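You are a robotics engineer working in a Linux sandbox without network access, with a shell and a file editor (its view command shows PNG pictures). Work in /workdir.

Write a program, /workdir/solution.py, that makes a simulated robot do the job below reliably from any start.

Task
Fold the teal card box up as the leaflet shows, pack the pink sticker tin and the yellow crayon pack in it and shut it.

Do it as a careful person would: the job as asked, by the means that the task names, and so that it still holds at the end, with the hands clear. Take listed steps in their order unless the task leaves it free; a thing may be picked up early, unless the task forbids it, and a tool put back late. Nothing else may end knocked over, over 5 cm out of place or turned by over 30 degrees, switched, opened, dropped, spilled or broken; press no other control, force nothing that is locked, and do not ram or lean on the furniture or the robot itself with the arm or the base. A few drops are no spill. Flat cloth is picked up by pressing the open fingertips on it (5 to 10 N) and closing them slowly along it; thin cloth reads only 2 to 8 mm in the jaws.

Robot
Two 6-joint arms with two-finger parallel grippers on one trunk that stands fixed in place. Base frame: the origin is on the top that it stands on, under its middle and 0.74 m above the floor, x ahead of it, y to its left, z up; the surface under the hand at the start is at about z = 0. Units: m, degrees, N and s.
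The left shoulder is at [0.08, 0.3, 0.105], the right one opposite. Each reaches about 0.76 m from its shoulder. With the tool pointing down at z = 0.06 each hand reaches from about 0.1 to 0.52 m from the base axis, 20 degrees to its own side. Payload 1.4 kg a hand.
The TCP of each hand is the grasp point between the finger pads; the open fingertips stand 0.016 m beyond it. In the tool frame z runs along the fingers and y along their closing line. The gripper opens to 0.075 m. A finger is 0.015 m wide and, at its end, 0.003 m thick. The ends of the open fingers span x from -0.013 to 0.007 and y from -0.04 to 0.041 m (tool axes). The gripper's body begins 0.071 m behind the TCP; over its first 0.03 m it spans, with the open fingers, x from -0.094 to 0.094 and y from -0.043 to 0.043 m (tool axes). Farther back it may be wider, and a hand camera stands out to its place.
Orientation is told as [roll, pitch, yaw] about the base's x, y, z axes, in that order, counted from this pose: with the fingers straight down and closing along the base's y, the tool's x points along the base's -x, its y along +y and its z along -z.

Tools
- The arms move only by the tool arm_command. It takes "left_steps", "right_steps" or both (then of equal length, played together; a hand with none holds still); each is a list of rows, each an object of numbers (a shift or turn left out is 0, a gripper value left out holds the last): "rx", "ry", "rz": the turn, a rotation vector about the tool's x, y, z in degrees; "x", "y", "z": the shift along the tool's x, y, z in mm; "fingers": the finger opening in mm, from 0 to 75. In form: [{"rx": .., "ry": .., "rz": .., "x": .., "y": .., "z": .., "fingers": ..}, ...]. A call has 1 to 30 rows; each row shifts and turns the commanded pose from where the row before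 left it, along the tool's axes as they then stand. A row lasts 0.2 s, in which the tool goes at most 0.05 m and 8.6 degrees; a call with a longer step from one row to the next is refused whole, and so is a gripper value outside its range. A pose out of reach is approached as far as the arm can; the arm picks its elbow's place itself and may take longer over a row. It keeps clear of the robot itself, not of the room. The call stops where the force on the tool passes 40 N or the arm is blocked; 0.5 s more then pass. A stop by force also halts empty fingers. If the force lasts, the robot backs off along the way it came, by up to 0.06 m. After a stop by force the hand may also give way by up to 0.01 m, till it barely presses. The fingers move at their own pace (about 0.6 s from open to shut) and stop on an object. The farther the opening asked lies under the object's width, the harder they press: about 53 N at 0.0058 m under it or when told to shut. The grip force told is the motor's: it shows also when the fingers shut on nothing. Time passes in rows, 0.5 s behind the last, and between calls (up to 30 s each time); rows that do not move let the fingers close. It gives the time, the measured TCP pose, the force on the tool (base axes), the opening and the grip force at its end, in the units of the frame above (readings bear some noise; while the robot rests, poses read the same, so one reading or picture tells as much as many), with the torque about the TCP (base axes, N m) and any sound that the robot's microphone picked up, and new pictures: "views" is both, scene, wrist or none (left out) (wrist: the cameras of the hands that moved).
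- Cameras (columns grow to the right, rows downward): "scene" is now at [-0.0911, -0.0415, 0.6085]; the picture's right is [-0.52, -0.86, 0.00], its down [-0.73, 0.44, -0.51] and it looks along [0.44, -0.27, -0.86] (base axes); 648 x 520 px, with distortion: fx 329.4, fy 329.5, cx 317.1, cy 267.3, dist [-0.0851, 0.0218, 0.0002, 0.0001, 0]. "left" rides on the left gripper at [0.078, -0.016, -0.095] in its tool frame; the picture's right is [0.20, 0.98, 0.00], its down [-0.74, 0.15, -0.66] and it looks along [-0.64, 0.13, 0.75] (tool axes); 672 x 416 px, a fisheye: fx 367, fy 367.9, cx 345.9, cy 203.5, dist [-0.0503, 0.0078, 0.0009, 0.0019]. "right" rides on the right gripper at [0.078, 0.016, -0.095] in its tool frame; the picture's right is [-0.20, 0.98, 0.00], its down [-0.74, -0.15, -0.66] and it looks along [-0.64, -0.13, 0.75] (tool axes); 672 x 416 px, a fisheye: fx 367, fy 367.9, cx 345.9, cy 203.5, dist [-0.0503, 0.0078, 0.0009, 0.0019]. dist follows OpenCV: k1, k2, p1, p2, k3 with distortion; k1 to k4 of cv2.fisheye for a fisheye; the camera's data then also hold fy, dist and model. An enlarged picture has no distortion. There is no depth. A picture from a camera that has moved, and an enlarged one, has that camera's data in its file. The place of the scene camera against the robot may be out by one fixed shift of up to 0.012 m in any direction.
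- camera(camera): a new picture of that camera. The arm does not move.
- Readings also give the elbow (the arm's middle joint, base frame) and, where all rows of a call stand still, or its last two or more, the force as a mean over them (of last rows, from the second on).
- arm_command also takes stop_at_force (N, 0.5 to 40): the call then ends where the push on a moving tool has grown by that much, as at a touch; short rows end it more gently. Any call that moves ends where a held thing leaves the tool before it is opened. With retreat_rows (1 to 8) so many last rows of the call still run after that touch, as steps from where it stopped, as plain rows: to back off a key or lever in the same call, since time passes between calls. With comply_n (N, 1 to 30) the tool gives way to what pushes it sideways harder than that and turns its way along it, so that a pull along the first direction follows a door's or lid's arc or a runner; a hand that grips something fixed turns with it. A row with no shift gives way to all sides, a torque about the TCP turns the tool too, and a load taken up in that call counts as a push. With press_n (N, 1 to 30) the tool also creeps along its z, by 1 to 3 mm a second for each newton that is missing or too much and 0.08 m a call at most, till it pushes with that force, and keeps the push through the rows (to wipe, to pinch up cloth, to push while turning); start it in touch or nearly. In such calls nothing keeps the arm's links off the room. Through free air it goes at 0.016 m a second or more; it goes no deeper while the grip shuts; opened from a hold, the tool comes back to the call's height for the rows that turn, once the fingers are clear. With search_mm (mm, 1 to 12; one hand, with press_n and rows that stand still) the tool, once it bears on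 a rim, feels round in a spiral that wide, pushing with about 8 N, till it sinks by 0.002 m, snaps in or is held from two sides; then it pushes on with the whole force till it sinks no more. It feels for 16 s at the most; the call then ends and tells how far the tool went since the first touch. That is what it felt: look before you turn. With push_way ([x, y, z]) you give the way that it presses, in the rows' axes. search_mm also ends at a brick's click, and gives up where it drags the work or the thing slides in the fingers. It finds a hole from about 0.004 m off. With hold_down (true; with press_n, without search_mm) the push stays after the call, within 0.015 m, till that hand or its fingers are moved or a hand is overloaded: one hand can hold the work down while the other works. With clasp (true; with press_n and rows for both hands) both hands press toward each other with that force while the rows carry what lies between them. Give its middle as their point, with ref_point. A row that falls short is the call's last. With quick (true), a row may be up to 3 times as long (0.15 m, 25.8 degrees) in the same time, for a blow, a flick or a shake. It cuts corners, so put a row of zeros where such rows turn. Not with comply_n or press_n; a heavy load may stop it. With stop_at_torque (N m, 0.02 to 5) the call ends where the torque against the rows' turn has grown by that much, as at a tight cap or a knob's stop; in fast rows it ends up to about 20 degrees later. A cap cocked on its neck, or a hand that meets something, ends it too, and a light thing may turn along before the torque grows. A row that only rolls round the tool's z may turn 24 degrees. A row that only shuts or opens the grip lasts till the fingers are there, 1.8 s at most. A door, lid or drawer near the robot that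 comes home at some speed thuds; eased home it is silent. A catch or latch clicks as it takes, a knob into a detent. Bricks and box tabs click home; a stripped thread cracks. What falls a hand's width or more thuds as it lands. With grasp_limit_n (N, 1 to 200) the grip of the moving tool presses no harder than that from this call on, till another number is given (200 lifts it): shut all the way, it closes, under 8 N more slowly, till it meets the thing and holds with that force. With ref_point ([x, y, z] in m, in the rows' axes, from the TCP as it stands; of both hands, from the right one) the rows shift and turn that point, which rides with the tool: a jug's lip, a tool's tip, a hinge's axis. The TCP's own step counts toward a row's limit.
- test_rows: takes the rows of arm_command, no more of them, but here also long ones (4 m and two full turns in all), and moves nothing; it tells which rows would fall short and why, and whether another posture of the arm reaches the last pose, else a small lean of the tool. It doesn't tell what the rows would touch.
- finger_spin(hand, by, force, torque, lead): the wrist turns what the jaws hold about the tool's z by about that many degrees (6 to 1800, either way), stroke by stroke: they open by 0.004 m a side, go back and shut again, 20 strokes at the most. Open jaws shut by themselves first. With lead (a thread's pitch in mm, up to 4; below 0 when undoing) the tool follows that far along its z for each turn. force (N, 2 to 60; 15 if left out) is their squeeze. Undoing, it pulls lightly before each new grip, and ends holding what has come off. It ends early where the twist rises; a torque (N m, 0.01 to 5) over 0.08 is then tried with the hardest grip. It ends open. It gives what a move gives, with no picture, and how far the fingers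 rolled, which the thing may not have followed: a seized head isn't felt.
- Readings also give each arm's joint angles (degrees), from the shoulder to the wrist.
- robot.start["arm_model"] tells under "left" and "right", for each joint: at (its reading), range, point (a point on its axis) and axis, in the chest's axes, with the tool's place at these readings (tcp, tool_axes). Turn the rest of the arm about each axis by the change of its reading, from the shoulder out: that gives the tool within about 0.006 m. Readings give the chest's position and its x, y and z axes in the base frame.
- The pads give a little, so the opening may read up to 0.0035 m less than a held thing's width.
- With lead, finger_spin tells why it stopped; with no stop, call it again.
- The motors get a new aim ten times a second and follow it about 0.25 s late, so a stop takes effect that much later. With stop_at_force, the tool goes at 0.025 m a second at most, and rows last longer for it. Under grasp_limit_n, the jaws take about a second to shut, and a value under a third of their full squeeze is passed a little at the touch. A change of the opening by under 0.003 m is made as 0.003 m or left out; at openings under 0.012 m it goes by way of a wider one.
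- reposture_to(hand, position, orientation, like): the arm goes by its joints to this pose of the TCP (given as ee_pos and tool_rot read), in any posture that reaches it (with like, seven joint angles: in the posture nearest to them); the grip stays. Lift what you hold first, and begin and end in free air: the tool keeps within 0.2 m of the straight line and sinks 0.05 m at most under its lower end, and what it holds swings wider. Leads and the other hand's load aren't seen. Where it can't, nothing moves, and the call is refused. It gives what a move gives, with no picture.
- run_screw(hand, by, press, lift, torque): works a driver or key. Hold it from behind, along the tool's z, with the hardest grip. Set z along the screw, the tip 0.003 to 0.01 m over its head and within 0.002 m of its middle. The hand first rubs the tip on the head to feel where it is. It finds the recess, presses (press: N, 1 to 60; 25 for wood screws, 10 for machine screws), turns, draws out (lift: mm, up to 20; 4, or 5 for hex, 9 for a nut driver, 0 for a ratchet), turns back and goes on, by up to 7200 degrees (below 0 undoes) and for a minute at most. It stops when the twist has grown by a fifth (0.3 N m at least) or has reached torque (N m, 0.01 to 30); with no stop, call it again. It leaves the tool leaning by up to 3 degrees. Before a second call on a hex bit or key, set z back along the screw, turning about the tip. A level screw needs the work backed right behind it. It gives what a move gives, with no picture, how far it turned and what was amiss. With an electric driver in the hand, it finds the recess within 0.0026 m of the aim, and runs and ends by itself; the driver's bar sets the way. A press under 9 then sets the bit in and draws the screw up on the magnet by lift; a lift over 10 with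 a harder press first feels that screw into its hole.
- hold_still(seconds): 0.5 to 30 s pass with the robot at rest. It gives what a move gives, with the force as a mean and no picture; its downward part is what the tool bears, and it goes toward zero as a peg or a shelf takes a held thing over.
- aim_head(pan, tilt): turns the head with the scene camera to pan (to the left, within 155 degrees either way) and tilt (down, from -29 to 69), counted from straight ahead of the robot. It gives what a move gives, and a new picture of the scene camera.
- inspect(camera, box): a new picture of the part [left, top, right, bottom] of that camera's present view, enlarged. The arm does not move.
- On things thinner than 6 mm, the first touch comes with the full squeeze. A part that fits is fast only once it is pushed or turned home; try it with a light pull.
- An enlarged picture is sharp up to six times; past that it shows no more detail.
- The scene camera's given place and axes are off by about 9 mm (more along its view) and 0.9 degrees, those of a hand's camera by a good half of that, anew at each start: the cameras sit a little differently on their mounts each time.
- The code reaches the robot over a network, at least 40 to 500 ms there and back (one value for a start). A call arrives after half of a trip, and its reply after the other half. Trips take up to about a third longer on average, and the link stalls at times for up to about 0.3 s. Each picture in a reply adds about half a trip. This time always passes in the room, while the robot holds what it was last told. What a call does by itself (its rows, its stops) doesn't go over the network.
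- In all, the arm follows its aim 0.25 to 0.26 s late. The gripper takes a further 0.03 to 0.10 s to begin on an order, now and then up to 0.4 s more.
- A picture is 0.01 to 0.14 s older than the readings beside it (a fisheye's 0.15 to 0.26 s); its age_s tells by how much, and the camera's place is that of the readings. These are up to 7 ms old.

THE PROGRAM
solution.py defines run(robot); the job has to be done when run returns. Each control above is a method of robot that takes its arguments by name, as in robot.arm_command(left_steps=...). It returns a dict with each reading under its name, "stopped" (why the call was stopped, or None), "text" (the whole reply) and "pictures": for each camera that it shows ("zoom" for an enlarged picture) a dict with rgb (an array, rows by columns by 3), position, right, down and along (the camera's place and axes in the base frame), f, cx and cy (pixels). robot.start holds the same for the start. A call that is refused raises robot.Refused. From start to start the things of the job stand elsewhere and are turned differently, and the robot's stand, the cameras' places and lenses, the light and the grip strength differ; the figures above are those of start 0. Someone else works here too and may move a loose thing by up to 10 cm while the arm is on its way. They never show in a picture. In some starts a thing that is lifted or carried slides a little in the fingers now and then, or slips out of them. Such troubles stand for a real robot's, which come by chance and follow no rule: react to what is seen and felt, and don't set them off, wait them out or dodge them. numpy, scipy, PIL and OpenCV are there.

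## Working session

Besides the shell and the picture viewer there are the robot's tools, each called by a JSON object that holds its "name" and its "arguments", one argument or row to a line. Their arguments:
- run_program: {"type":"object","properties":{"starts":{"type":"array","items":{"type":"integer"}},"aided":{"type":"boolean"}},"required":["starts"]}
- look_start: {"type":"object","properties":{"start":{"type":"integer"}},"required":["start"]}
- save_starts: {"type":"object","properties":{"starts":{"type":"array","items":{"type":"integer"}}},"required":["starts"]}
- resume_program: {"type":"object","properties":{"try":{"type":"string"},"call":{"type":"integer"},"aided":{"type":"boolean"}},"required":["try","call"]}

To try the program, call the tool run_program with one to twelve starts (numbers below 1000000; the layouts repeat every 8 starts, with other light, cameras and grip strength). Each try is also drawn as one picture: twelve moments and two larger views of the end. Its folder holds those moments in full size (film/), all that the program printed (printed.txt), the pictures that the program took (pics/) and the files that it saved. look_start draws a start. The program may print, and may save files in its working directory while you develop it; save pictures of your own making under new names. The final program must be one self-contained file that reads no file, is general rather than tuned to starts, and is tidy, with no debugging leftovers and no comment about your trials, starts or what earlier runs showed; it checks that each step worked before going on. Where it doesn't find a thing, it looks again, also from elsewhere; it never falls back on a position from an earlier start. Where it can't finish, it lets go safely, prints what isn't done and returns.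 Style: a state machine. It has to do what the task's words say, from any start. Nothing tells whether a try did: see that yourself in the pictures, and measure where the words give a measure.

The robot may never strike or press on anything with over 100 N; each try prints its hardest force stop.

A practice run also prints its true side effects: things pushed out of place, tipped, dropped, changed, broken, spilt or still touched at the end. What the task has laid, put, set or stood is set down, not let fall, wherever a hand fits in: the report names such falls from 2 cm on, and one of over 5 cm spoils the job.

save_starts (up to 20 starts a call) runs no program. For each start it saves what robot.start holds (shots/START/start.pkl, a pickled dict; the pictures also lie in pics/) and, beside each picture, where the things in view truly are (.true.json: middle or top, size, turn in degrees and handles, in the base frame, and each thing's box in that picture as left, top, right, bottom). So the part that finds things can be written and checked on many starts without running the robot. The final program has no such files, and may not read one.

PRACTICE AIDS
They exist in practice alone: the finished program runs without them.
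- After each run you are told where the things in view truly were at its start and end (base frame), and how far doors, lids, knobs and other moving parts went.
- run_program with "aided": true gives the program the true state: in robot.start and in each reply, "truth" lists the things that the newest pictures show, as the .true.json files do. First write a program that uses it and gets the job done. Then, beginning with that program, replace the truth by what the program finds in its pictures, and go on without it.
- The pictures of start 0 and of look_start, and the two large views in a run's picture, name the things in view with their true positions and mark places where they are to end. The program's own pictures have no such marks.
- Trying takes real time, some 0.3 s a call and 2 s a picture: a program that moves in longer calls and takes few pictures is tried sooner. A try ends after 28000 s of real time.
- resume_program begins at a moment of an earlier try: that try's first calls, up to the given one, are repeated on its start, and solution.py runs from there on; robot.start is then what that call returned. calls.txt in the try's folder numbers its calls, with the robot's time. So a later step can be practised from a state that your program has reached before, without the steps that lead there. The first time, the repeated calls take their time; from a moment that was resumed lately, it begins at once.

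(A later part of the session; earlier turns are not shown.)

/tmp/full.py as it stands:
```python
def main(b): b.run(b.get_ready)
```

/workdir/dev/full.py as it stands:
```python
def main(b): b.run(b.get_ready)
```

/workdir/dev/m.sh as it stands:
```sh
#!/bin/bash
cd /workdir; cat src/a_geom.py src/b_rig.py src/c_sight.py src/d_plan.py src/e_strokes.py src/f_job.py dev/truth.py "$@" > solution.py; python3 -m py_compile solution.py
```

```bash
cd /workdir && cat src/e_strokes.py | head -330
```

```text
# ---------------------------------------------------------------- the strokes

def sprung(angle):
    """Where a crease comes to rest after it was bent this far."""
    return 0.58 * (angle - 15.5)


def grip_wall(job, arm, pose, gap):
    arm.travel(pose @ shift(z=-45), job.room(), gap)
    job.register(arm)
    arm.move([pose @ shift(z=-40), pose])
    arm.stay(3, 0, grasp_limit_n=20)
    show(arm, "gripped")
    if arm.gap() > 8:
        raise Hitch("the wall is not between the pads")


class LiftEdge(Stroke):
    """Pinch a flat panel between its edge and a fingertip behind its crease, and roll it up a little."""
    DIP, PUSH = -3.0, 22

    def __init__(self, box, name, places):
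        self.name, self.behind = name, 4.0 if name == "inner wall" else 66 - EDGE[name]
        self.crease = box.changed(HOME).crease(name)
        super().__init__(box, [(abs(x - np.mean(places)) * 0.04 + abs(tilt) * 0.4 + (45 - roll) * 0.4,
                                [self.pose(x, tilt, flip, lean) for lean in (self.DIP, roll)], (x, tilt, flip, roll))
                               for x in places for tilt in (0, -10, 10) for flip in FLIPS for roll in (45, 33)], WIDE, family(name))

    def pose(self, x, tilt, flip, lean):
        return fingertip(self.crease @ shift(x, -self.behind, CARD / 2) @ spin("x", lean) @ spin("y", tilt), flip, WIDE / 2)

    def level(self, arm, axis):
        """Lean the pressed hand until its load has just passed to the finger on the card, the other still by the table."""
        def lean(angle):
            pivot = shift(*carry(arm.aim(), [0, 0, TIP]))
            arm.play([pivot @ twist(np.r_[axis * angle, 0, 0, 0]) @ inverse(pivot) @ arm.aim()] * 3, press_n=self.PUSH)

        def on_card():
            return arm.torque() @ axis < -0.25

        for step, wanted in (-1.5, False), (1.0, True):
            for _ in range(9):
                if on_card() == wanted:
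                    break
                lean(step)

    def do(self, job, arm, settings, holds):
        x, tilt, flip, roll = settings
        landing, pivot = job.box.place @ self.pose(x, tilt, flip, self.DIP), job.box.place @ self.crease
        arm.travel(shift(z=35) @ landing, job.room(), WIDE)
        job.register(arm)
        arm.move([shift(z=20) @ landing, shift(z=5) @ landing])
        arm.stay(7, press_n=self.PUSH)
        self.level(arm, pivot[:3, 0])
        arm.stay(4, 0, press_n=self.PUSH, grasp_limit_n=14)
        show(arm, "pinch", job.box.place @ self.crease)
        pivot[:3, 3] = carry(arm.aim(), [0, -flip * arm.gap() / 2, TIP])
        angles = np.arange(4, roll - self.DIP + 1, 4)
        arm.play([pivot @ shift(0, -min((angle / 12) ** 2, 11), np.interp(angle, [0, 14, 36], [0, 2, 0])) @ spin("x", angle)
                  @ inverse(pivot) @ arm.aim() for angle in angles], list(arm.gap() - np.where(angles > 25, 8.5, 5)))
        show(arm, "roll", job.box.place @ self.crease)
        arm.stay(2, WIDE, grasp_limit_n=200)
        arm.rise(35)


class FoldOver(Stroke):
    """Hook a pad under a panel's raised edge and lay the panel over, farther than it is to stay, since it springs back.

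    shape: for the panel and those that rise with it, the creases' angles at a few stations of the stroke.
    """

    def __init__(self, box, name, places, shape, force, spots, touched=()):
        self.name, self.home, self.depth, self.force = name, box.changed(HOME), EDGE[name], force
        self.root = self.home.changed(folds=dict.fromkeys(shape, 0)).frames()[name]
        stations = np.array([[box.folds[panel], *angles] for panel, angles in shape.items()])
        self.angles = np.linspace(stations[:, 0].sum(), stations[:, -1].sum(), 21)
        folds = [{panel: np.interp(angle, stations.sum(0), row) for panel, row in zip(shape, stations)} for angle in self.angles]
        self.frames = [inverse(self.root) @ self.home.changed(folds=fold).frames()[name] for fold in folds]
        self.under = min(13.0, carry(self.frames[0], [0, self.depth, 0])[2])
        ways = [(abs(x - np.mean(places)) * 0.03 + abs(tilt) * 0.2 + (30 + lean) * 0.45,
                 [self.pose(x, lean, tilt, flip, i) for i in range(0, 21, 5)], (x, lean, tilt, flip))
                for x in places for lean in (-30, -22, -15) for tilt in (-25, -12, 0, 12, 25) for flip in FLIPS]
        super().__init__(box, ways, 36.0, (*shape, *touched), [Press(spots)], folds[15])

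    def pad(self, x, lean, i, bite=0.0):
        """Where the outer fingertip is aimed at the stroke's i-th step.

        The edge sticks to the pad, so the hand has to take it over the top of its arc: it aims a little high, and in by bite.
        """
        angle = self.angles[i]
        aim = bite * np.array([0, -np.interp(angle, [90, 130], [1, 0]), np.interp(angle + -lean, [40, 70, 100, 120], [0, 0.4, 0.4, 0])])
        if angle < 90 + lean:
            return carry(self.frames[i], [x, self.depth, -CARD / 2]) + carry(spin("x", lean), aim - self.under * UP)
        return carry(self.frames[i], [x, self.depth - 13, -CARD / 2]) + carry(spin("x", lean), aim)

    def pose(self, x, lean, tilt, flip, i, bite=0.0):
        lean = np.interp(self.angles[i], [85, 155], [lean, min(lean / 2, -8)])
        return fingertip(self.root @ shift(*self.pad(x, lean, i, bite)) @ spin("x", lean) @ spin("y", tilt), flip, -18.0)

    def do(self, job, arm, settings, holds):
        place, root = job.box.place, job.box.place @ self.root
        start, down = place @ self.pose(*settings, 0, -4), -(root @ spin("x", settings[1]))[:3, 2]
        arm.travel(shift(z=20) @ shift(*-15 * down) @ start, job.room(), self.gap)
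        self.holds[0].take(job, arm.other(), holds[0])
        job.register(arm)
        arm.move([shift(*-back * down) @ start for back in (20, 7)])
        arm.stay(6, press_n=3, push=down)
        show(arm, "landed", root)
        sunk = np.clip((arm.pose() - start)[:3, 3] @ down, -9, 9) - np.clip(-arm.force() @ down / 2.2 - 1, 0, 2.5)
        P("   error", round((arm.pose() - start)[:3, 3] @ down, 1), round(sunk, 1))
        place = shift(*sunk * down) @ place
        arm.move([place @ self.pose(*settings, 0, bite) for bite in (-4, 0, 4, 8, 8)])
        show(arm, "hooked", root)
        arm.move([place @ self.pose(*settings, i, 8) for i in range(1, 21)])
        show(arm, "over", root)
        if self.force:
            arm.stay(10, press_n=self.force)
            show(arm, "press", root)
        arm.move([place @ self.pose(*settings, i) for i in range(20, 0, -1) if self.angles[i] > 50])
        arm.rise(35)


class Straighten(Stroke):
    """Take a wall that leans out between the pads, and stand it upright."""

    def __init__(self, box, name, places, angle):
        self.name = name
        grips = zip(grips_on(box, [name], places), grips_on(box.changed(folds={name: angle}), [name], places))
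        super().__init__(box, [(cost, [start @ shift(z=-40), start, end], (start, end)) for (cost, start), (_, end) in grips], 36.0, (name,))

    def do(self, job, arm, settings, holds):
        start, end = job.box.place @ np.array(settings)
        grip_wall(job, arm, start, self.gap)
        arm.move([end], turn=4)
        show(arm, "upright")
        arm.stay(2, self.gap, grasp_limit_n=200)
        arm.back_off(45)


class RollInnerWall(Stroke):
    """Lead the inner wall over the ears with one finger while the other backs the front wall, and squeeze it home.

    The front wall is kept short of upright: past that it would lever the ears in under the inner wall. The squeeze takes
    the tabs a little past their slots, so the fingers ease and close by turns under the other hand's push.
    """
    name = "inner wall"
    # The three creases' angles, the inner fingertip's distance from the last of them, and the hand's lean.
    FREE = ((58, 2, 14, 32, 20), (76, 3, 15, 41, 20), (91, 8, 18, 46, 20), (92, 18, 25, 46, 20), (93, 30, 33, 46, 20),
            (93, 40, 44, 47, 20), (92, 45, 53, 48, 18))
    BACKED = ((90, 50, 62, 49, 14), (90, 54, 70, 49, 9), (90, 58, 80, 48, 4), (90, 64, 88, 46, 0))

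    def __init__(self, box):
        self.home = box.changed(HOME)
        ways = [(abs(x) * 0.05 + abs(tilt) * 0.2, [self.path(x, tilt, flip)[i][0] for i in (0, 2, 5, 8, 11)], (x, tilt, flip))
                for x in (-45, -20, 0, 20, 45) for tilt in (-24, -12, 0, 12, 24) for flip in FLIPS]
        super().__init__(box, ways, 50.0, (*FRONT, "left front ear", "right front ear"), [Clamp(box), Seat()],
                         dict(zip(FRONT, (90, 40, 40))))

    def path(self, x, tilt, flip):
        """The hand's poses and openings."""
        stations = [(carry(self.home.frames()["inner wall"], [0, 34, -42]), 20, 40)]
        for station in self.FREE + self.BACKED:
            *angles, reach, lean = station
            if station in self.FREE:
                angles[1:] = np.maximum(angles[1:], [self.home.folds[name] for name in FRONT[1:]])
            tip = carry(self.home.changed(folds=dict(zip(FRONT, angles))).frames()["inner wall"], [0, reach, -CARD / 2])
            tip[1] -= np.interp(sum(angles), [120, 190], [3, 0])
            wall, closing = self.home.changed(folds={"front wall": angles[0]}).frames()["front wall"], spin("x", lean)[:3, 1]
            gap = (carry(inverse(wall), tip)[2] + CARD / 2) / (closing @ wall[:3, 2]) if station in self.BACKED else WIDE
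            stations.append((tip, lean, gap))
        return [(fingertip(shift(x, *tip[1:]) @ spin("x", lean) @ spin("y", tilt), flip, -gap / 2), gap) for tip, lean, gap in stations]

    def do(self, job, arm, settings, holds):
        path, clicks = [(job.box.place @ pose, gap) for pose, gap in self.path(*settings)], job.rig.clicks
        arm.travel(shift(z=35) @ path[0][0], job.room(), path[0][1])
        self.holds[0].take(job, arm.other(), holds[0])
        job.register(arm)
        arm.move([shift(z=30) @ path[0][0], path[0][0]])
        poses, gaps = [], []
        for (a, gap_a), (b, gap_b) in zip(path, path[1:]):
            steps = between(a, b, 6, 4)
            poses += steps
            gaps += list(np.linspace(gap_a, gap_b, len(steps) + 1)[1:])
        arm.play(poses, gaps)
        show(arm, "down")
        arm.play([shift(*job.box.place[:3, 1] * (5 - path[-1][1] / 2)) @ arm.aim()] * 6, 0, grasp_limit_n=40)
        show(arm, "squeezed")
        clamp, seat, other = *self.holds, arm.other()
        clamp.leave(other)
        seat.take(job, other, holds[1])
        seat.push(other, 20)
        if arm.gap() > 12:
            raise Hitch("the inner wall has not gone down")
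        for gap, load in (13.5, 8), (0, 8), (15, 5), (0, 4), (18, 12), (0, 12):
            if job.rig.clicks == clicks:
                seat.push(other, load)
                arm.stay(3, gap, grasp_limit_n=8)
                show(arm, "gap")
                seat.push(other, 30)
        arm.stay(2, 30, grasp_limit_n=200)
        if job.rig.clicks < clicks + 2:
            seat.push(other, 30)
        if job.rig.clicks > clicks:
            job.box = job.hoped
        arm.back_off(60)


class TurnEar(Stroke):
    """Sweep an ear round with one finger while the other passes outside its side wall, and pinch the two together.

    An ear that has not come in yet is first turned between the pads, since a push would only tip its wall over.
    """
    RADIUS, ROUND, TURN = 37.0, 150.0, 100.0

    def __init__(self, box, name, pinch, spots):
        self.name, self.pinch, self.home, turned = name, pinch, box.changed(HOME), box.folds[name] > 40
        self.crease = box.changed(HOME, {PANELS[name][0]: 87}).crease(name)
        self.up, self.first = np.sign(self.crease[2, 0]), (box.folds[name] if turned else sprung(self.TURN)) - 28
        sweeps = {way: [self.station(*way, self.first)[0] @ shift(z=-30)] + [self.station(*way, angle)[0] for angle in np.linspace(self.first, self.ROUND, 4)]
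                  for way in itertools.product((-24, -12, 0, 12, 24), FLIPS)}
        turns = {None: []} if turned else {way: [self.held(*way, angle) for angle in (box.folds[name], 30, 65, self.TURN)]
                                           for way in itertools.product((-12, 0, 12, 24), FLIPS)}
        ways = [(abs(sweep[0]) * 0.15 + (abs(turn[0] - 6) * 0.12 if turn else 0), turns[turn] + sweeps[sweep], (turn, sweep))
                for turn in turns for sweep in sweeps]
        super().__init__(box, ways, 30.0, (name, PANELS[name][0]), [Press(spots, 14)], {name: 90})

    def held(self, tilt, flip, angle):
        """The hand's pose with the ear between its pads. One that is bent back stands askew between the open fingers."""
        wall = PANELS[self.name][0]
        side = np.interp(angle - self.home.folds[self.name], [0, 40], [self.home.folds[wall], 86])
        frame = self.home.changed(folds={self.name: angle, wall: side}).frames()[self.name]
        return fingertip(frame @ shift(6 * self.up, 42, 0) @ spin("x", max(-angle, 0)) @ spin("y", 90 * self.up) @ spin("z", 90) @ spin("y", tilt), flip)

    def station(self, tilt, flip, angle, gap=None):
        """The hand's pose and opening with the ear at that angle."""
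        along, inward = carry(spin("x", angle), [0, self.RADIUS, 0])[1:]
        inner = inward - np.interp(angle, [0, 90, 150], [9.5, 4, -1.5])
        inner, outer = (inner, min(inner, np.interp(angle, [120, 150], [-20, -8]))) if gap is None else (gap - CARD / 2, -CARD / 2)
        middle = shift(7 * self.up, along + 8 * math.sin(math.radians(angle)), (inner + outer) / 2)
        return fingertip(self.crease @ middle @ spin("y", 90 * self.up) @ spin("z", 90) @ spin("y", tilt), flip), inner - outer

    def do(self, job, arm, settings, holds):
        turn, sweep = settings
        stations = [self.station(*sweep, angle) for angle in np.arange(self.ROUND, self.first - 8, -8)[::-1]]
        stations += [self.station(*sweep, angle, gap) for angle, gap in ((156, 22), (162, self.pinch), (162, self.pinch))]
        poses, gaps = [job.box.place @ pose for pose, _ in stations], [gap for _, gap in stations]
        if turn:
            self.turn_in(job, arm, turn, holds[0])
        arm.travel(poses[0] @ shift(z=-40), job.room(), gaps[0])
        if not turn:
            self.holds[0].take(job, arm.other(), holds[0])
        arm.move([poses[0]])
        arm.play(poses, gaps, grasp_limit_n=30)
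        arm.stay(2)
        show(arm, "round")
        arm.play(poses[-3:-16:-1], gaps[-3:-16:-1], grasp_limit_n=200)
        show(arm, "back")
        arm.back_off(40)

    def turn_in(self, job, arm, way, hold):
        def held(*angles):
            return [job.box.place @ self.held(*way, angle) for angle in angles]

        start, first = held(self.home.folds[self.name])[0], max(self.home.folds[self.name], 0)
        arm.travel(start @ shift(z=-40), job.room(), 40)
        self.holds[0].take(job, arm.other(), hold)
        job.register(arm)
        arm.move([start @ shift(z=-35), start, start, *held(first)])
        arm.stay(3, 0, grasp_limit_n=200)
        if arm.gap() > 8:
            raise Hitch("the ear is not between the pads")
        arm.play(held(*np.arange(first, self.TURN, 7), self.TURN, self.TURN))
        show(arm, "turned")
        arm.play(held(*np.linspace(self.TURN, sprung(self.TURN), 8)))
        arm.stay(2, 24)
        show(arm, "loosed")
        arm.back_off(40)
        job.box = job.box.changed(folds={self.name: sprung(self.TURN)})


def lid_stages(box, far, bend):
    """The box as its lid turns that far in all; bend: the lid's own crease at the time when the back wall stands."""
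    wall, lid = (box.folds[name] for name in HINGES)
    totals = np.linspace(wall + lid, far, 21)
    walls = np.interp(totals, [wall + lid, 90 + max(bend, lid + 3)], [wall, 90])
    return [box.changed(HOME, dict(zip(HINGES, (wall, total - wall)))) for total, wall in zip(totals, walls)]


def only(box, names):
    return box.blocks(set(PANELS) - set(names))


class LiftLid(Stroke):
    """Lead the lid up by a wing, which pivots between the pads, until a hand has room behind it."""
    FAR, THEN = 72.0, ((62, 12), (52, 22), (42, 33), (32, 43), (22, 53), (22, 42), (22, 32), (21, 24))

    def __init__(self, box):
        self.stages = lid_stages(box, self.FAR, 6) + [box.changed(HOME, dict(zip(HINGES, bent))) for bent in self.THEN]
        ways = [(abs(way[1] - 85) * 0.03 + (40 - way[2]) * 0.08 + way[3] * 0.2, [self.pose(*way, i) for i in (*range(0, 26, 5), 28)], way)
                for way in itertools.product((1, -1), (70, 85, 105), (0, 10, 20, 30, 40), (0, 8, 16), FLIPS)]
        spots = [(u, v, cost) for u in (-55, 0, 55) for v, cost in ((-35, 2), (0, 0), (30, 0))]
        super().__init__(box, ways, 10.0, family("back wall"), [Press(spots)], self.stages[20].folds,
                         [only(stage, (*HINGES, "lid flap")) for stage in self.stages[::5]])

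    def pose(self, side, along, lean, out, flip, i):
        """The hand comes to lean toward the front as the lid rises. It may lean out from the lid, but leaves the wing upright."""
        pivot = carry(self.stages[i].frames()["lid"], [side * 88.5, along, 36])
        lean, out = np.interp(i, [0, 20, 25, 28], [0, lean, lean, lean - 21]), np.interp(i, [0, 20, 25, 28], [0, out, out, -5])
        return fingertip(shift(*pivot) @ spin("x", lean) @ spin("y", side * out) @ shift(z=-10) @ spin("z", 90), flip)

    def do(self, job, arm, settings, holds):
        path = [job.box.place @ self.pose(*settings, i) for i in range(len(self.stages))]
        arm.travel(path[0] @ shift(z=-45), job.room(), 36)
        self.holds[0].take(job, arm.other(), holds[0])
        job.register(arm)
        arm.move([path[0] @ shift(z=-40), path[0]])
        arm.stay(6, 0, grasp_limit_n=12)
        show(arm, "gripped")
        if arm.gap() > 8:
            raise Hitch("the wing is not between the pads")
        arm.move(path[1:21])
        show(arm, "up")
        arm.move(path[21:26])
        show(arm, "bent")
        arm.move(path[26:])
        show(arm, "back")
        arm.stay(2, 30, grasp_limit_n=200)
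        arm.back_off(45)
```

```bash
cd /workdir && cat src/e_strokes.py | tail -n +331
```

```text
class PushLid(Stroke):
    """Push the lid from behind until the back wall stands, while the other hand holds the box.

    The more the lid's own crease is bent already, the nearer to it the hand pushes.
    """

    def __init__(self, box):
        self.stages = lid_stages(box, 90 + max(38, box.folds["lid"] + 6), 35)
        along = np.interp(box.folds["lid"], [27, 50], [110, 30])
        ways = [(abs(way[0]) * 0.02 + abs(way[1] - along) * 0.05 + abs(way[3]) * 0.06 + abs(way[2] - 60) * 0.02, self.key_poses_of(*way), way)
                for way in itertools.product((-45, 0, 45), along + np.array([-14, 0, 14]), (45, 60, 75, 88), (-45, -25, -12, 0, 12, 25, 45), FLIPS)]
        super().__init__(box, ways, 0.0, family("back wall"), [Brace()], self.stages[-1].folds,
                         [only(stage, family("back wall")) for stage in self.stages[::5]])

    def key_poses_of(self, *way):
        return [self.pose(*way, i, 3) for i in range(0, 21, 5)]

    def pose(self, x, along, lean, tilt, flip, i, off=0.0):
        stage = self.stages[i]
        lean = np.interp(stage.folds["back wall"] + stage.folds["lid"], [70, 136], [lean, 46])
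        tip = carry(stage.frames()["lid"], [x, along, -CARD / 2 - 3 - off])
        return fingertip(shift(*tip) @ spin("x", -lean) @ spin("y", tilt), flip)

    def push(self, job, arm, settings, holds):
        arm.travel(job.box.place @ self.pose(*settings, 0, 22), job.room(), 0)
        self.holds[0].take(job, arm.other(), holds[0])
        job.box = job.box.changed(shift(*(arm.other().pose() - holds[0])[:2, 3]) @ job.box.place)
        arm.move([job.box.place @ self.pose(*settings, i) for i in range(21)])
        show(arm, "pushed")

    def do(self, job, arm, settings, holds):
        self.push(job, arm, settings, holds)
        arm.move([job.box.place @ self.pose(*settings, i, off) for i, off in zip(range(18, -1, -3), (0, 0, 2, 5, 10, 16, 22))])


class TuckFlap(PushLid):
    """Push the lid over until its wings have entered. The other hand takes it over and bends the flap with its lower
    finger while the first backs the box, lays its upper finger on the lid, and leads the flap in behind the front wall.
    The first hand then presses the lid home."""
    BACK, DEPTH, PRESSED = (0, 86, 44), 29.0, 90.0
    # The lid's and the flap's angles.
    BENDING, ENTERING = ((57, 78), (59, 94), (62, 106), (65, 112)), ((66, 112), (71, 112), (75, 111), (76, 110))

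    def __init__(self, box, deeper):
        self.over, self.deeper = max(54.0, box.folds["lid"] + 6), deeper
        super().__init__(box)
        self.holds[0].moves = np.array([HOME, shift(0, -45, 25)])
        self.holds += [Poke([self.on_flap(self.over, box.folds["lid flap"], 14), self.on_flap(*self.ENTERING[-1]) - 8 * UP])]

    def shape(self, lid, flap=90):
        return self.stages[-1].changed(folds={"lid": lid, "lid flap": flap}).frames()

    def on_flap(self, lid, flap, off=0.0):
        return carry(self.shape(lid, flap)["lid flap"], [0, self.DEPTH, -CARD / 2 - off])

    def astride(self, pose, lid, flap, off=0.0, closed=False):
        """The pose, so turned, and the opening that put the lower finger on the flap and the upper one over or on the lid."""
        point, closing, cover = self.on_flap(lid, flap, off), pose[:3, 1] * np.sign(pose[2, 1]), self.shape(lid)["lid"]
        gap = min(1 - (carry(inverse(cover), point)[2] + CARD / 2) / (closing @ cover[:3, 2]), Poke.gap) if closed else Poke.gap
        return shift(*point + closing * gap / 2 - carry(pose, [0, 0, TIP])) @ pose, gap

    def key_poses_of(self, *way):
        return super().key_poses_of(*way) + [self.on_lid(way, way[1], self.over), self.backing(way), self.on_lid(way, self.PRESSED, 85)]

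    def on_lid(self, way, along, angle, off=0.0):
        return fingertip(shift(*carry(self.shape(angle)["lid"], [way[0], along, -CARD / 2 - 3 - off])) @ spin("x", -46) @ spin("y", way[3]), way[4])

    def backing(self, way, behind=0.0, above=0.0):
        return fingertip(shift(*self.BACK) @ shift(0, behind, above) @ spin("x", -55) @ spin("y", np.clip(way[3], -25, 25)), way[4])

    def do(self, job, arm, way, holds):
        other, poke, flap = arm.other(), inverse(job.box.place) @ holds[1], self.box.folds["lid flap"]
        self.push(job, arm, way, holds)
        place, back = job.box.place, job.box.place[:3, 1]
        self.holds[0].leave(other)
        job.box = self.stages[-1].changed(place, {"lid": self.over})
        other.move([shift(*-45 * back) @ other.aim()])
        arm.move([place @ self.on_lid(way, way[1], self.over)], step=8)
        show(arm, "over")
        other.travel(place @ self.astride(poke, self.over, flap, 22)[0], job.room(), Poke.gap)
        other.move([place @ self.astride(poke, self.over + 2, flap + 4)[0]], step=8)
        show(other, "taken")
        arm.move(place @ np.array([self.on_lid(way, way[1], self.over, 18), self.backing(way, 16, 40), self.backing(way, 16), self.backing(way, -8)]), step=15)
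        show(arm, "backing")
        for stations in self.BENDING, self.ENTERING:
            bias = np.zeros(3)
            for lid, flap in stations:
                pose, gap = self.astride(poke, max(lid, self.over + 2), flap, closed=stations is self.ENTERING)
                given = (arm.pose() - place @ self.backing(way))[:3, 3] @ back
                goal = shift(*(given + self.deeper) * back) @ place @ pose
                other.move([shift(*bias) @ goal], gap, step=6)
                bias = np.clip(bias + (goal - other.pose())[:3, 3], -8, 8)
                show(other, "poke %d %d given %.1f" % (lid, flap, given))
        place = shift(*given * back) @ place
        arm.move(place @ np.array([self.backing(way, 16), self.backing(way, 16, 50), *(self.on_lid(way, self.PRESSED, 76, off) for off in (20, -3))]), step=15)
        show(arm, "on lid")
        other.move([shift(*6 * UP - 3 * back) @ goal] * 2 + [shift(*28 * UP - 35 * back) @ goal], gap + 14, step=10)
        show(other, "left")
        arm.move([place @ self.on_lid(way, self.PRESSED, 91, -3)], step=6)
        show(arm, "home")
        arm.move(place @ np.array([self.on_lid(way, self.PRESSED, 91, 15), self.pose(*way, 0, 22)]), step=12)


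class PressLid(Stroke):
    """Press the lid down near its front edge until it is level, and leave toward the front, where it can't spring against the hand."""

    def __init__(self, box, deeper):
        spot = carry(box.changed(HOME).frames()["lid"], [0, 132, -CARD / 2])
        level = np.array([0, -49, 60 - deeper])
        self.path = [shift(*way - level) for way in (spot + 25 * UP, spot, level, level + 22 * UP, (0, -105, 100))]
        super().__init__(box, [(cost, self.path @ pose, pose)
                               for cost, pose in holds_at([(x, level[1], abs(x) * 0.05) for x in (-30, 0, 30)], level[2])],
                         0.0, tuple(PANELS))

    def do(self, job, arm, pose, holds):
        path = list(job.box.place @ self.path @ pose)
        arm.travel(path[0], job.room(), 0)
        arm.move(path[1:3], step=6)
        show(arm, "down")
        arm.move(path[3:], step=12)


def grips_across():
    """Ways to take a flat thing across its width, in its own frame."""
    return [(abs(tilt) * 0.15, fingertip(shift(z=0.16 * abs(tilt)) @ spin("y", tilt), flip))
            for tilt in (0, -12, 12, -24, 24, -36, 36) for flip in FLIPS]


def hover(job, arm, name, pose, gap):
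    """Go to a pose over a thing, given in its frame, and make sure that it is still there; gives its place."""
    known = job.items[name]
    arm.travel(known @ pose, job.room(), gap)
    seen = find_item(job.eyes.wrist(arm), name)
    P("   item", seen and (unplanar(seen[0]), seen[1]), unplanar(known), TRUTH[name]["centre"], TRUTH[name]["yaw"])
    if seen is None or seen[1] > 6 * CLEARLY:
        raise Hitch(f"the {name} is not under the hand")
    lying = job.items[name] = max((seen[0], seen[0] @ spin("z", 180)), key=lambda place: place[:2, 0] @ known[:2, 0])
    if np.linalg.norm((lying - known)[:2, 3]) > (25 if seen[1] < CLEARLY else 16) or abs(unplanar(inverse(known) @ lying)[2]) > 15:
        raise Hitch(f"the {name} has been moved")
    return lying


def drag(arm, start, way, force):
    """Press the shut fingertips on something that lies flat, and slide it; the hand trails its command."""
    arm.move([shift(z=4) @ start])
    arm.stay(6, press_n=force)
    arm.move([shift(*(way + 11 * unit(way))) @ arm.aim()], step=8, press_n=force)
    arm.move([shift(*(25 * UP - 11 * unit(way))) @ arm.aim()], step=8)


class Slide(Stroke):
    """Slide a thing over the table."""

    def __init__(self, box, name, lying, way):
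        self.name, self.way = name, way
        stations = np.array([shift(*way * part + 14 * UP) @ lying for part in (0, 0.25, 0.5, 1)])
        super().__init__(box, [(cost, stations @ pose, pose) for cost, pose in holds_at([(0, 0, 0), (0, 12, 3), (0, -12, 3)], ITEMS[name][2])],
                         0.0, ())

    def key_poses(self, place):
        return self.poses

    def do(self, job, arm, pose, holds):
        lying = hover(job, arm, self.name, shift(z=55) @ pose, WIDE)
        arm.move([shift(z=height) @ lying @ pose for height in (55, 50, 45, 40)], 0)
        drag(arm, lying @ pose, self.way, 4)
        job.items[self.name] = shift(*self.way) @ lying


class Pack(Stroke):
    """Take a thing across its width and set it down on the box's floor."""
    GRIP = 25

    def __init__(self, box, name, lying, goals):
        self.name, self.lying = name, lying
        super().__init__(box, [(cost + extra, [shift(z=height) @ end @ grip for height in (75, 3)], (grip, end))
                               for cost, grip in grips_across() for extra, goal in goals for end in (goal, goal @ spin("z", 180))],
                         64.0, SIDES)

    def key_poses(self, place):
        taken = np.array([[shift(z=height) @ self.lying @ grip for height in (65, 20)] for grip, _ in self.settings])
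        return np.concatenate([taken, place @ self.poses], 1)

    def do(self, job, arm, settings, holds):
        grip, end = settings
        lying = self.take(job, arm, grip)
        try:
            self.bring(job, arm, shift(z=85) @ job.box.place @ end @ grip)
            job.register(arm, needed=False)
        except Hitch:
            if self.is_held(arm):
                self.bring(job, arm, shift(z=75) @ lying @ grip)
                self.set_down(job, arm, lying, grip)
            raise
        self.set_down(job, arm, job.box.place @ end, grip)

    def take(self, job, arm, grip):
        lying = hover(job, arm, self.name, shift(z=65) @ grip, WIDE)
        arm.move([shift(z=height) @ lying @ grip for height in (35, 35, 8)])
        arm.stay(5, press_n=3)
        show(arm, "down", lying)
        if (arm.pose() - lying @ grip)[2, 3] > 9:
            raise Hitch(f"the fingers are not beside the {self.name}")
        arm.play([shift(z=4) @ arm.aim()] * 7, 0, grasp_limit_n=self.GRIP)
        show(arm, "gripped", lying)
        self.check_grip(arm)
        arm.loaded = True
        del job.items[self.name]
        arm.rise(70)
        return lying

    def bring(self, job, arm, pose):
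        """Carry the thing to the pose, with as wide a margin for it as there is."""
        self.check_grip(arm)
        for margin in (25, 15, 5):
            with contextlib.suppress(NoWay):
                arm.travel(pose, Room([(frame, half + margin) for frame, half in job.room().blocks], job.rig.offsets))
                return self.check_grip(arm)
        raise NoWay(f"no clear way for the {self.name}")

    def set_down(self, job, arm, place, grip):
        arm.move([shift(z=height) @ place @ grip for height in (75, 75, 14)])
        arm.stay(7, press_n=3)
        show(arm, "set")
        arm.play([shift(z=2) @ arm.aim()] * 2, ITEMS[self.name][1] + 11, grasp_limit_n=200)
        job.items[self.name], arm.loaded = place, False
        arm.rise(80)

    def is_held(self, arm):
        return abs(arm.gap() - ITEMS[self.name][1]) < 8

    def check_grip(self, arm):
        if not self.is_held(arm):
            raise Hitch(f"the {self.name} is not in the hand")


def glide(start, goal, count):
    """Places of the box on the way from start to goal, both included."""
    x, y, _ = unplanar(start)
    change = np.r_[goal[:2, 3] - start[:2, 3], unplanar(inverse(start) @ goal)[2]]
    return [planar(*(np.r_[x, y, unplanar(start)[2]] + part * change)) for part in np.linspace(0, 1, count)]


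class Drag(Stroke):
    """Slide the flat card with fingertips pressed on its base."""

    def __init__(self, box, goal):
        self.goal = goal
        moves = inverse(box.place) @ np.array(glide(box.place, goal, 3))
        super().__init__(box, [(cost, moves @ pose, pose) for cost, pose in holds_at([(0, 0, 0), (0, 55, 0), (55, 0, 1), (55, 55, 1), (0, -50, 1)])],
                         0.0, ())

    def do(self, job, arm, pose, holds):
        start = job.box.place @ pose
        arm.travel(shift(z=30) @ start, job.room(), 0)
        drag(arm, start, (self.goal - job.box.place)[:3, 3], 6)


class Carry(Stroke):
    """Slide and turn the box, held by a wall that stands."""

    def __init__(self, box, goal, walls):
        self.goal = goal
        moves = inverse(box.place) @ np.array(glide(box.place, goal, 5))
        super().__init__(box, [(cost, [shift(z=35) @ grip, *(moves @ grip), shift(z=35) @ moves[-1] @ grip], grip)
                               for cost, grip in grips_on(box, walls)], 36.0, tuple(PANELS),
                         swept=[only(box.changed(HOME), family("back wall"))] * 2)

    def do(self, job, arm, grip, holds):
        grip_wall(job, arm, job.box.place @ grip, self.gap)
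        arm.move([shift(z=1.5) @ place @ grip for place in glide(job.box.place, self.goal, 7)], step=12, turn=4)
        arm.move([shift(*(arm.aim() - arm.pose())[:2, 3]) @ arm.aim()])
        arm.stay(2, self.gap, grasp_limit_n=200)
        arm.back_off(45)
```

```bash
cd /workdir && dev/m.sh dev/full.py && cp -r src bak/src_079
```

```text
(no output)
```

{"name": "run_program", "arguments": {
  "starts": [24,25,26,27,28,29,30,31,32,33,34,39],
  "aided": true
}}

```text
start 24: the program ran to its end; ended at 1940 s after 768 calls; force stops 0; side effects: none; picture: runs/079_start24/film.png
truly, at the start (base frame, m): teal card box middle [0.156, -0.147, 0.002], turned 5.0 degrees; pink sticker tin middle [0.079, -0.51, 0.009], turned -1.0 degrees; teal card box inside top [0.156, -0.145, 0.003], turned 5.0 degrees; yellow crayon pack middle [0.233, -0.492, 0.008], turned -22.0 degrees; teal card box inner wall middle [0.172, -0.321, 0.002], turned to -0.0 degrees (shut 90.0, open 0.0); teal card box wall top middle [0.169, -0.289, 0.002], turned to -0.0 degrees (shut 90.0, open 0.0); teal card box right lid wing middle [0.244, 0.082, 0.002], turned to 0.0 degrees (shut 90.0, open 0.0); teal card box front wall middle [0.166, -0.257, 0.002], turned to -0.0 degrees (shut 90.0, open 0.0); teal card box left front ear middle [0.046, -0.265, 0.002], turned to -0.0 degrees (shut 90.0, open 0.0); teal card box lid flap middle [0.126, 0.169, 0.002], turned to 0.0 degrees (shut 90.0, open 0.0); teal card box right front ear middle [0.286, -0.243, 0.002], turned to -0.0 degrees (shut 90.0, open 0.0); teal card box lid middle [0.136, 0.069, 0.002], turned to 0.0 degrees (shut 90.0, open 0.0); teal card box right back ear middle [0.266, -0.028, 0.002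], turned to 0.0 degrees (shut 90.0, open 0.0); teal card box left side middle [0.036, -0.158, 0.002], turned to 0.0 degrees (shut 90.0, open 0.0); teal card box back wall middle [0.145, -0.036, 0.002], turned to -0.0 degrees (shut 90.0, open 0.0); teal card box right side middle [0.276, -0.135, 0.002], turned to -0.0 degrees (shut 90.0, open 0.0)
truly, at the end (base frame, m): teal card box middle [0.337, 0.113, 0.002], turned 31.0 degrees; pink sticker tin middle [0.079, -0.51, 0.009], turned -1.0 degrees; teal card box inside top [0.337, 0.114, 0.003], turned 31.0 degrees; yellow crayon pack middle [0.233, -0.492, 0.008], turned -22.0 degrees; teal card box right lid wing middle [0.309, 0.352, 0.021], turned to 60.3 degrees (shut 90.0, open 0.0); teal card box lid middle [0.227, 0.299, 0.002], turned to 0.0 degrees (shut 90.0, open 0.0); teal card box lid flap middle [0.175, 0.385, 0.002], turned to 0.3 degrees (shut 90.0, open 0.0); teal card box right back ear middle [0.352, 0.211, 0.031], turned to 92.5 degrees (shut 90.0, open 0.0); teal card box back wall middle [0.281, 0.208, 0.002], turned to -0.1 degrees (shut 90.0, open 0.0); card box leaflet middle [0.471, -0.211, 0.133], turned -108.0 degrees; teal card box left lid wing middle [0.131, 0.245, 0.002], turned to 1.4 degrees (shut 90.0, open 0.0); teal card box left back ear middle [0.244, 0.147, 0.031], turned to 92.0 degrees (shut 90.0, open 0.0); teal card box right side middle [0.416, 0.16, 0.031], turned to 89.4 degrees (shut 90.0, open 0.0); teal card box left side middle [0.258, 0.066, 0.031], turned to 89.1 degrees (shut 90.0, open 0.0); teal card box wall top middle [0.378, 0.045, 0.06], turned to 88.7 degrees (shut 90.0, open 0.0); teal card box right front ear middle [0.431, 0.077, 0.031], turned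 to 89.6 degrees (shut 90.0, open 0.0)
truly, parts that move: teal card box inner wall turns from 90 (shut) to 0 (open) degrees: -0 at the start, -0 to 122.8 on the way, 90.6 at the end; teal card box wall top turns from 90 (shut) to 0 (open) degrees: -0 at the start, -0.5 to 90.3 on the way, 88.7 at the end; teal card box right lid wing turns from 90 (shut) to 0 (open) degrees: 0 at the start, 0 to 101 on the way, 60.3 at the end; teal card box front wall turns from 90 (shut) to 0 (open) degrees: -0 at the start, -0.2 to 90.5 on the way, 89.5 at the end; teal card box left front ear turns from 90 (shut) to 0 (open) degrees: -0 at the start, -77.4 to 160.6 on the way, 89.6 at the end; teal card box lid flap turns from 90 (shut) to 0 (open) degrees: 0 at the start, 0 to 0.3 on the way, 0.3 at the end; teal card box right front ear turns from 90 (shut) to 0 (open) degrees: -0 at the start, -29.5 to 162.4 on the way, 89.6 at the end; teal card box lid turns from 90 (shut) to 0 (open) degrees: 0 at the start, -0.2 to 0.5 on the way, 0 at the end
fold_sides: right arm: row 1 (row 1: the arm can't take that pose from this posture; short by 0.0 m and 3.0 degrees)
fold_sides: right arm: row 1 (row 1: the arm can't take that pose from this posture; short by 0.0 m and 3.0 degrees)
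fold_sides: right arm: row 1 (row 1: the arm can't take that pose from this posture; short by 0.0 m and 3.0 degrees)
turn_ears: right arm: row 1 (row 1: the arm can't take that pose from this posture; short by 0.0 m and 3.0 degrees)
crease_lid_parts: the right lid wing has withstood 10 tries
Not done: crease lid parts, raise back wall, pack, shut

start 25: the program ran to its end; ended at 2116 s after 868 calls; force stops 1, the hardest at 48 N; side effects: none; picture: runs/079_start25/film.png
truly, at the start (base frame, m): teal card box middle [0.189, 0.108, 0.002], turned 38.0 degrees; pink sticker tin middle [0.04, -0.155, 0.009], turned -18.0 degrees; teal card box inside top [0.188, 0.11, 0.003], turned 38.0 degrees; yellow crayon pack middle [0.303, -0.127, 0.008], turned 34.0 degrees; card box leaflet middle [0.497, 0.256, 0.133], turned -96.0 degrees; teal card box right side middle [0.284, 0.183, 0.002], turned to -0.0 degrees (shut 90.0, open 0.0); teal card box right back ear middle [0.217, 0.267, 0.002], turned to 0.0 degrees (shut 90.0, open 0.0); teal card box right front ear middle [0.35, 0.098, 0.002], turned to -0.0 degrees (shut 90.0, open 0.0); teal card box right lid wing middle [0.139, 0.349, 0.002], turned to 0.0 degrees (shut 90.0, open 0.0); teal card box inner wall middle [0.297, -0.029, 0.002], turned to -0.0 degrees (shut 90.0, open 0.0); teal card box back wall middle [0.12, 0.195, 0.002], turned to -0.0 degrees (shut 90.0, open 0.0); teal card box front wall middle [0.257, 0.021, 0.002], turned to -0.0 degrees (shut 90.0, open 0.0); teal card box wall top middle [0.277, -0.004, 0.002], turned to -0.0 degrees (shut 90.0, open 0.0); teal card box left front ear middle [0.161, -0.051, 0.002], turned to -0.0 degrees (shut 90.0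, open 0.0); teal card box lid middle [0.055, 0.278, 0.002], turned to -0.0 degrees (shut 90.0, open 0.0); teal card box left side middle [0.094, 0.034, 0.002], turned to 0.0 degrees (shut 90.0, open 0.0)
truly, at the end (base frame, m): teal card box middle [0.226, 0.118, 0.002], turned -5.0 degrees; pink sticker tin middle [0.223, -0.26, 0.009], turned -18.0 degrees; teal card box inside top [0.226, 0.12, 0.003], turned -5.0 degrees; yellow crayon pack middle [0.309, -0.339, 0.008], turned 33.0 degrees; teal card box lid flap middle [0.254, 0.434, 0.002], turned to 0.4 degrees (shut 90.0, open 0.0); teal card box lid middle [0.245, 0.333, 0.002], turned to 0.1 degrees (shut 90.0, open 0.0); teal card box right lid wing middle [0.355, 0.327, 0.002], turned to 0.5 degrees (shut 90.0, open 0.0); teal card box left lid wing middle [0.137, 0.347, 0.002], turned to 0.2 degrees (shut 90.0, open 0.0); teal card box back wall middle [0.236, 0.228, 0.002], turned to -0.1 degrees (shut 90.0, open 0.0); teal card box right back ear middle [0.295, 0.189, 0.031], turned to 91.4 degrees (shut 90.0, open 0.0); teal card box left back ear middle [0.169, 0.201, 0.033], turned to 91.4 degrees (shut 90.0, open 0.0); card box leaflet middle [0.498, 0.256, 0.133], turned -96.0 degrees; teal card box right side middle [0.317, 0.109, 0.031], turned to 88.8 degrees (shut 90.0, open 0.0); teal card box left side middle [0.132, 0.126, 0.031], turned to 85.9 degrees (shut 90.0, open 0.0); teal card box wall top middle [0.215, 0.0, 0.05], turned to 28.8 degrees (shut 90.0, open 0.0); teal card box inner wall middle [0.217, 0.023, 0.069], turned to 66.8 degrees (shut 90.0, open 0.0)
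truly, parts that move: teal card box right side turns from 90 (shut) to 0 (open) degrees: -0 at the start, -0 to 160.9 on the way, 88.8 at the end; teal card box right back ear turns from 90 (shut) to 0 (open) degrees: 0 at the start, -77.1 to 172 on the way, 91.4 at the end; teal card box right front ear turns from 90 (shut) to 0 (open) degrees: -0 at the start, -77.1 to 164.2 on the way, 90.5 at the end; teal card box right lid wing turns from 90 (shut) to 0 (open) degrees: 0 at the start, 0 to 0.5 on the way, 0.5 at the end; teal card box inner wall turns from 90 (shut) to 0 (open) degrees: -0 at the start, -0 to 112.3 on the way, 66.8 at the end; teal card box back wall turns from 90 (shut) to 0 (open) degrees: -0 at the start, -1.8 to 0.6 on the way, -0.1 at the end; teal card box front wall turns from 90 (shut) to 0 (open) degrees: -0 at the start, -0.1 to 90.5 on the way, 51.3 at the end; teal card box wall top turns from 90 (shut) to 0 (open) degrees: -0 at the start, -1.2 to 71.5 on the way, 28.8 at the end
make_room: the pink sticker tin has been moved
make_room: the pink sticker tin has been moved
fold_sides: right arm: stopped in row 2 (right hand): the force on the tool passed its limit at 48 N (the readings are from after the stop); the commanded pose is now the measured one
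roll_inner_wall: the inner wall has not gone down
roll_inner_wall: the inner wall has not gone down
roll_inner_wall: the inner wall has not gone down
roll_inner_wall: the inner wall has not gone down
roll_inner_wall: the inner wall has not gone down
roll_inner_wall: the inner wall has not gone down
roll_inner_wall: the inner wall has not gone down
roll_inner_wall: the inner wall has not gone down
roll_inner_wall: the inner wall has not gone down
roll_inner_wall: the left side has withstood 10 tries
Not done: roll inner wall, crease lid parts, raise back wall, pack, shut

start 26: the program ran to its end; ended at 2013 s after 744 calls; force stops 0; side effects: none; picture: runs/079_start26/film.png
truly, at the start (base frame, m): teal card box middle [0.165, 0.125, 0.002], turned 12.0 degrees; pink sticker tin middle [0.037, -0.107, 0.009], turned 11.0 degrees; teal card box inside top [0.165, 0.127, 0.003], turned 12.0 degrees; yellow crayon pack middle [0.219, -0.141, 0.008], turned 6.0 degrees; teal card box right back ear middle [0.261, 0.256, 0.002], turned to 0.0 degrees (shut 90.0, open 0.0); card box leaflet middle [0.459, 0.308, 0.133], turned -76.0 degrees; teal card box right lid wing middle [0.227, 0.363, 0.002], turned to 0.0 degrees (shut 90.0, open 0.0); teal card box right side middle [0.283, 0.15, 0.002], turned to -0.0 degrees (shut 90.0, open 0.0); teal card box back wall middle [0.142, 0.234, 0.002], turned to -0.0 degrees (shut 90.0, open 0.0); teal card box lid middle [0.12, 0.337, 0.002], turned to 0.0 degrees (shut 90.0, open 0.0); teal card box lid flap middle [0.1, 0.436, 0.002], turned to 0.0 degrees (shut 90.0, open 0.0); teal card box right front ear middle [0.305, 0.045, 0.002], turned to -0.0 degrees (shut 90.0, open 0.0); teal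 card box left lid wing middle [0.013, 0.318, 0.002], turned to 0.0 degrees (shut 90.0, open 0.0); teal card box left back ear middle [0.025, 0.206, 0.002], turned to 0.0 degrees (shut 90.0, open 0.0); teal card box front wall middle [0.188, 0.017, 0.002], turned to -0.0 degrees (shut 90.0, open 0.0); teal card box inner wall middle [0.202, -0.046, 0.002], turned to -0.0 degrees (shut 90.0, open 0.0)
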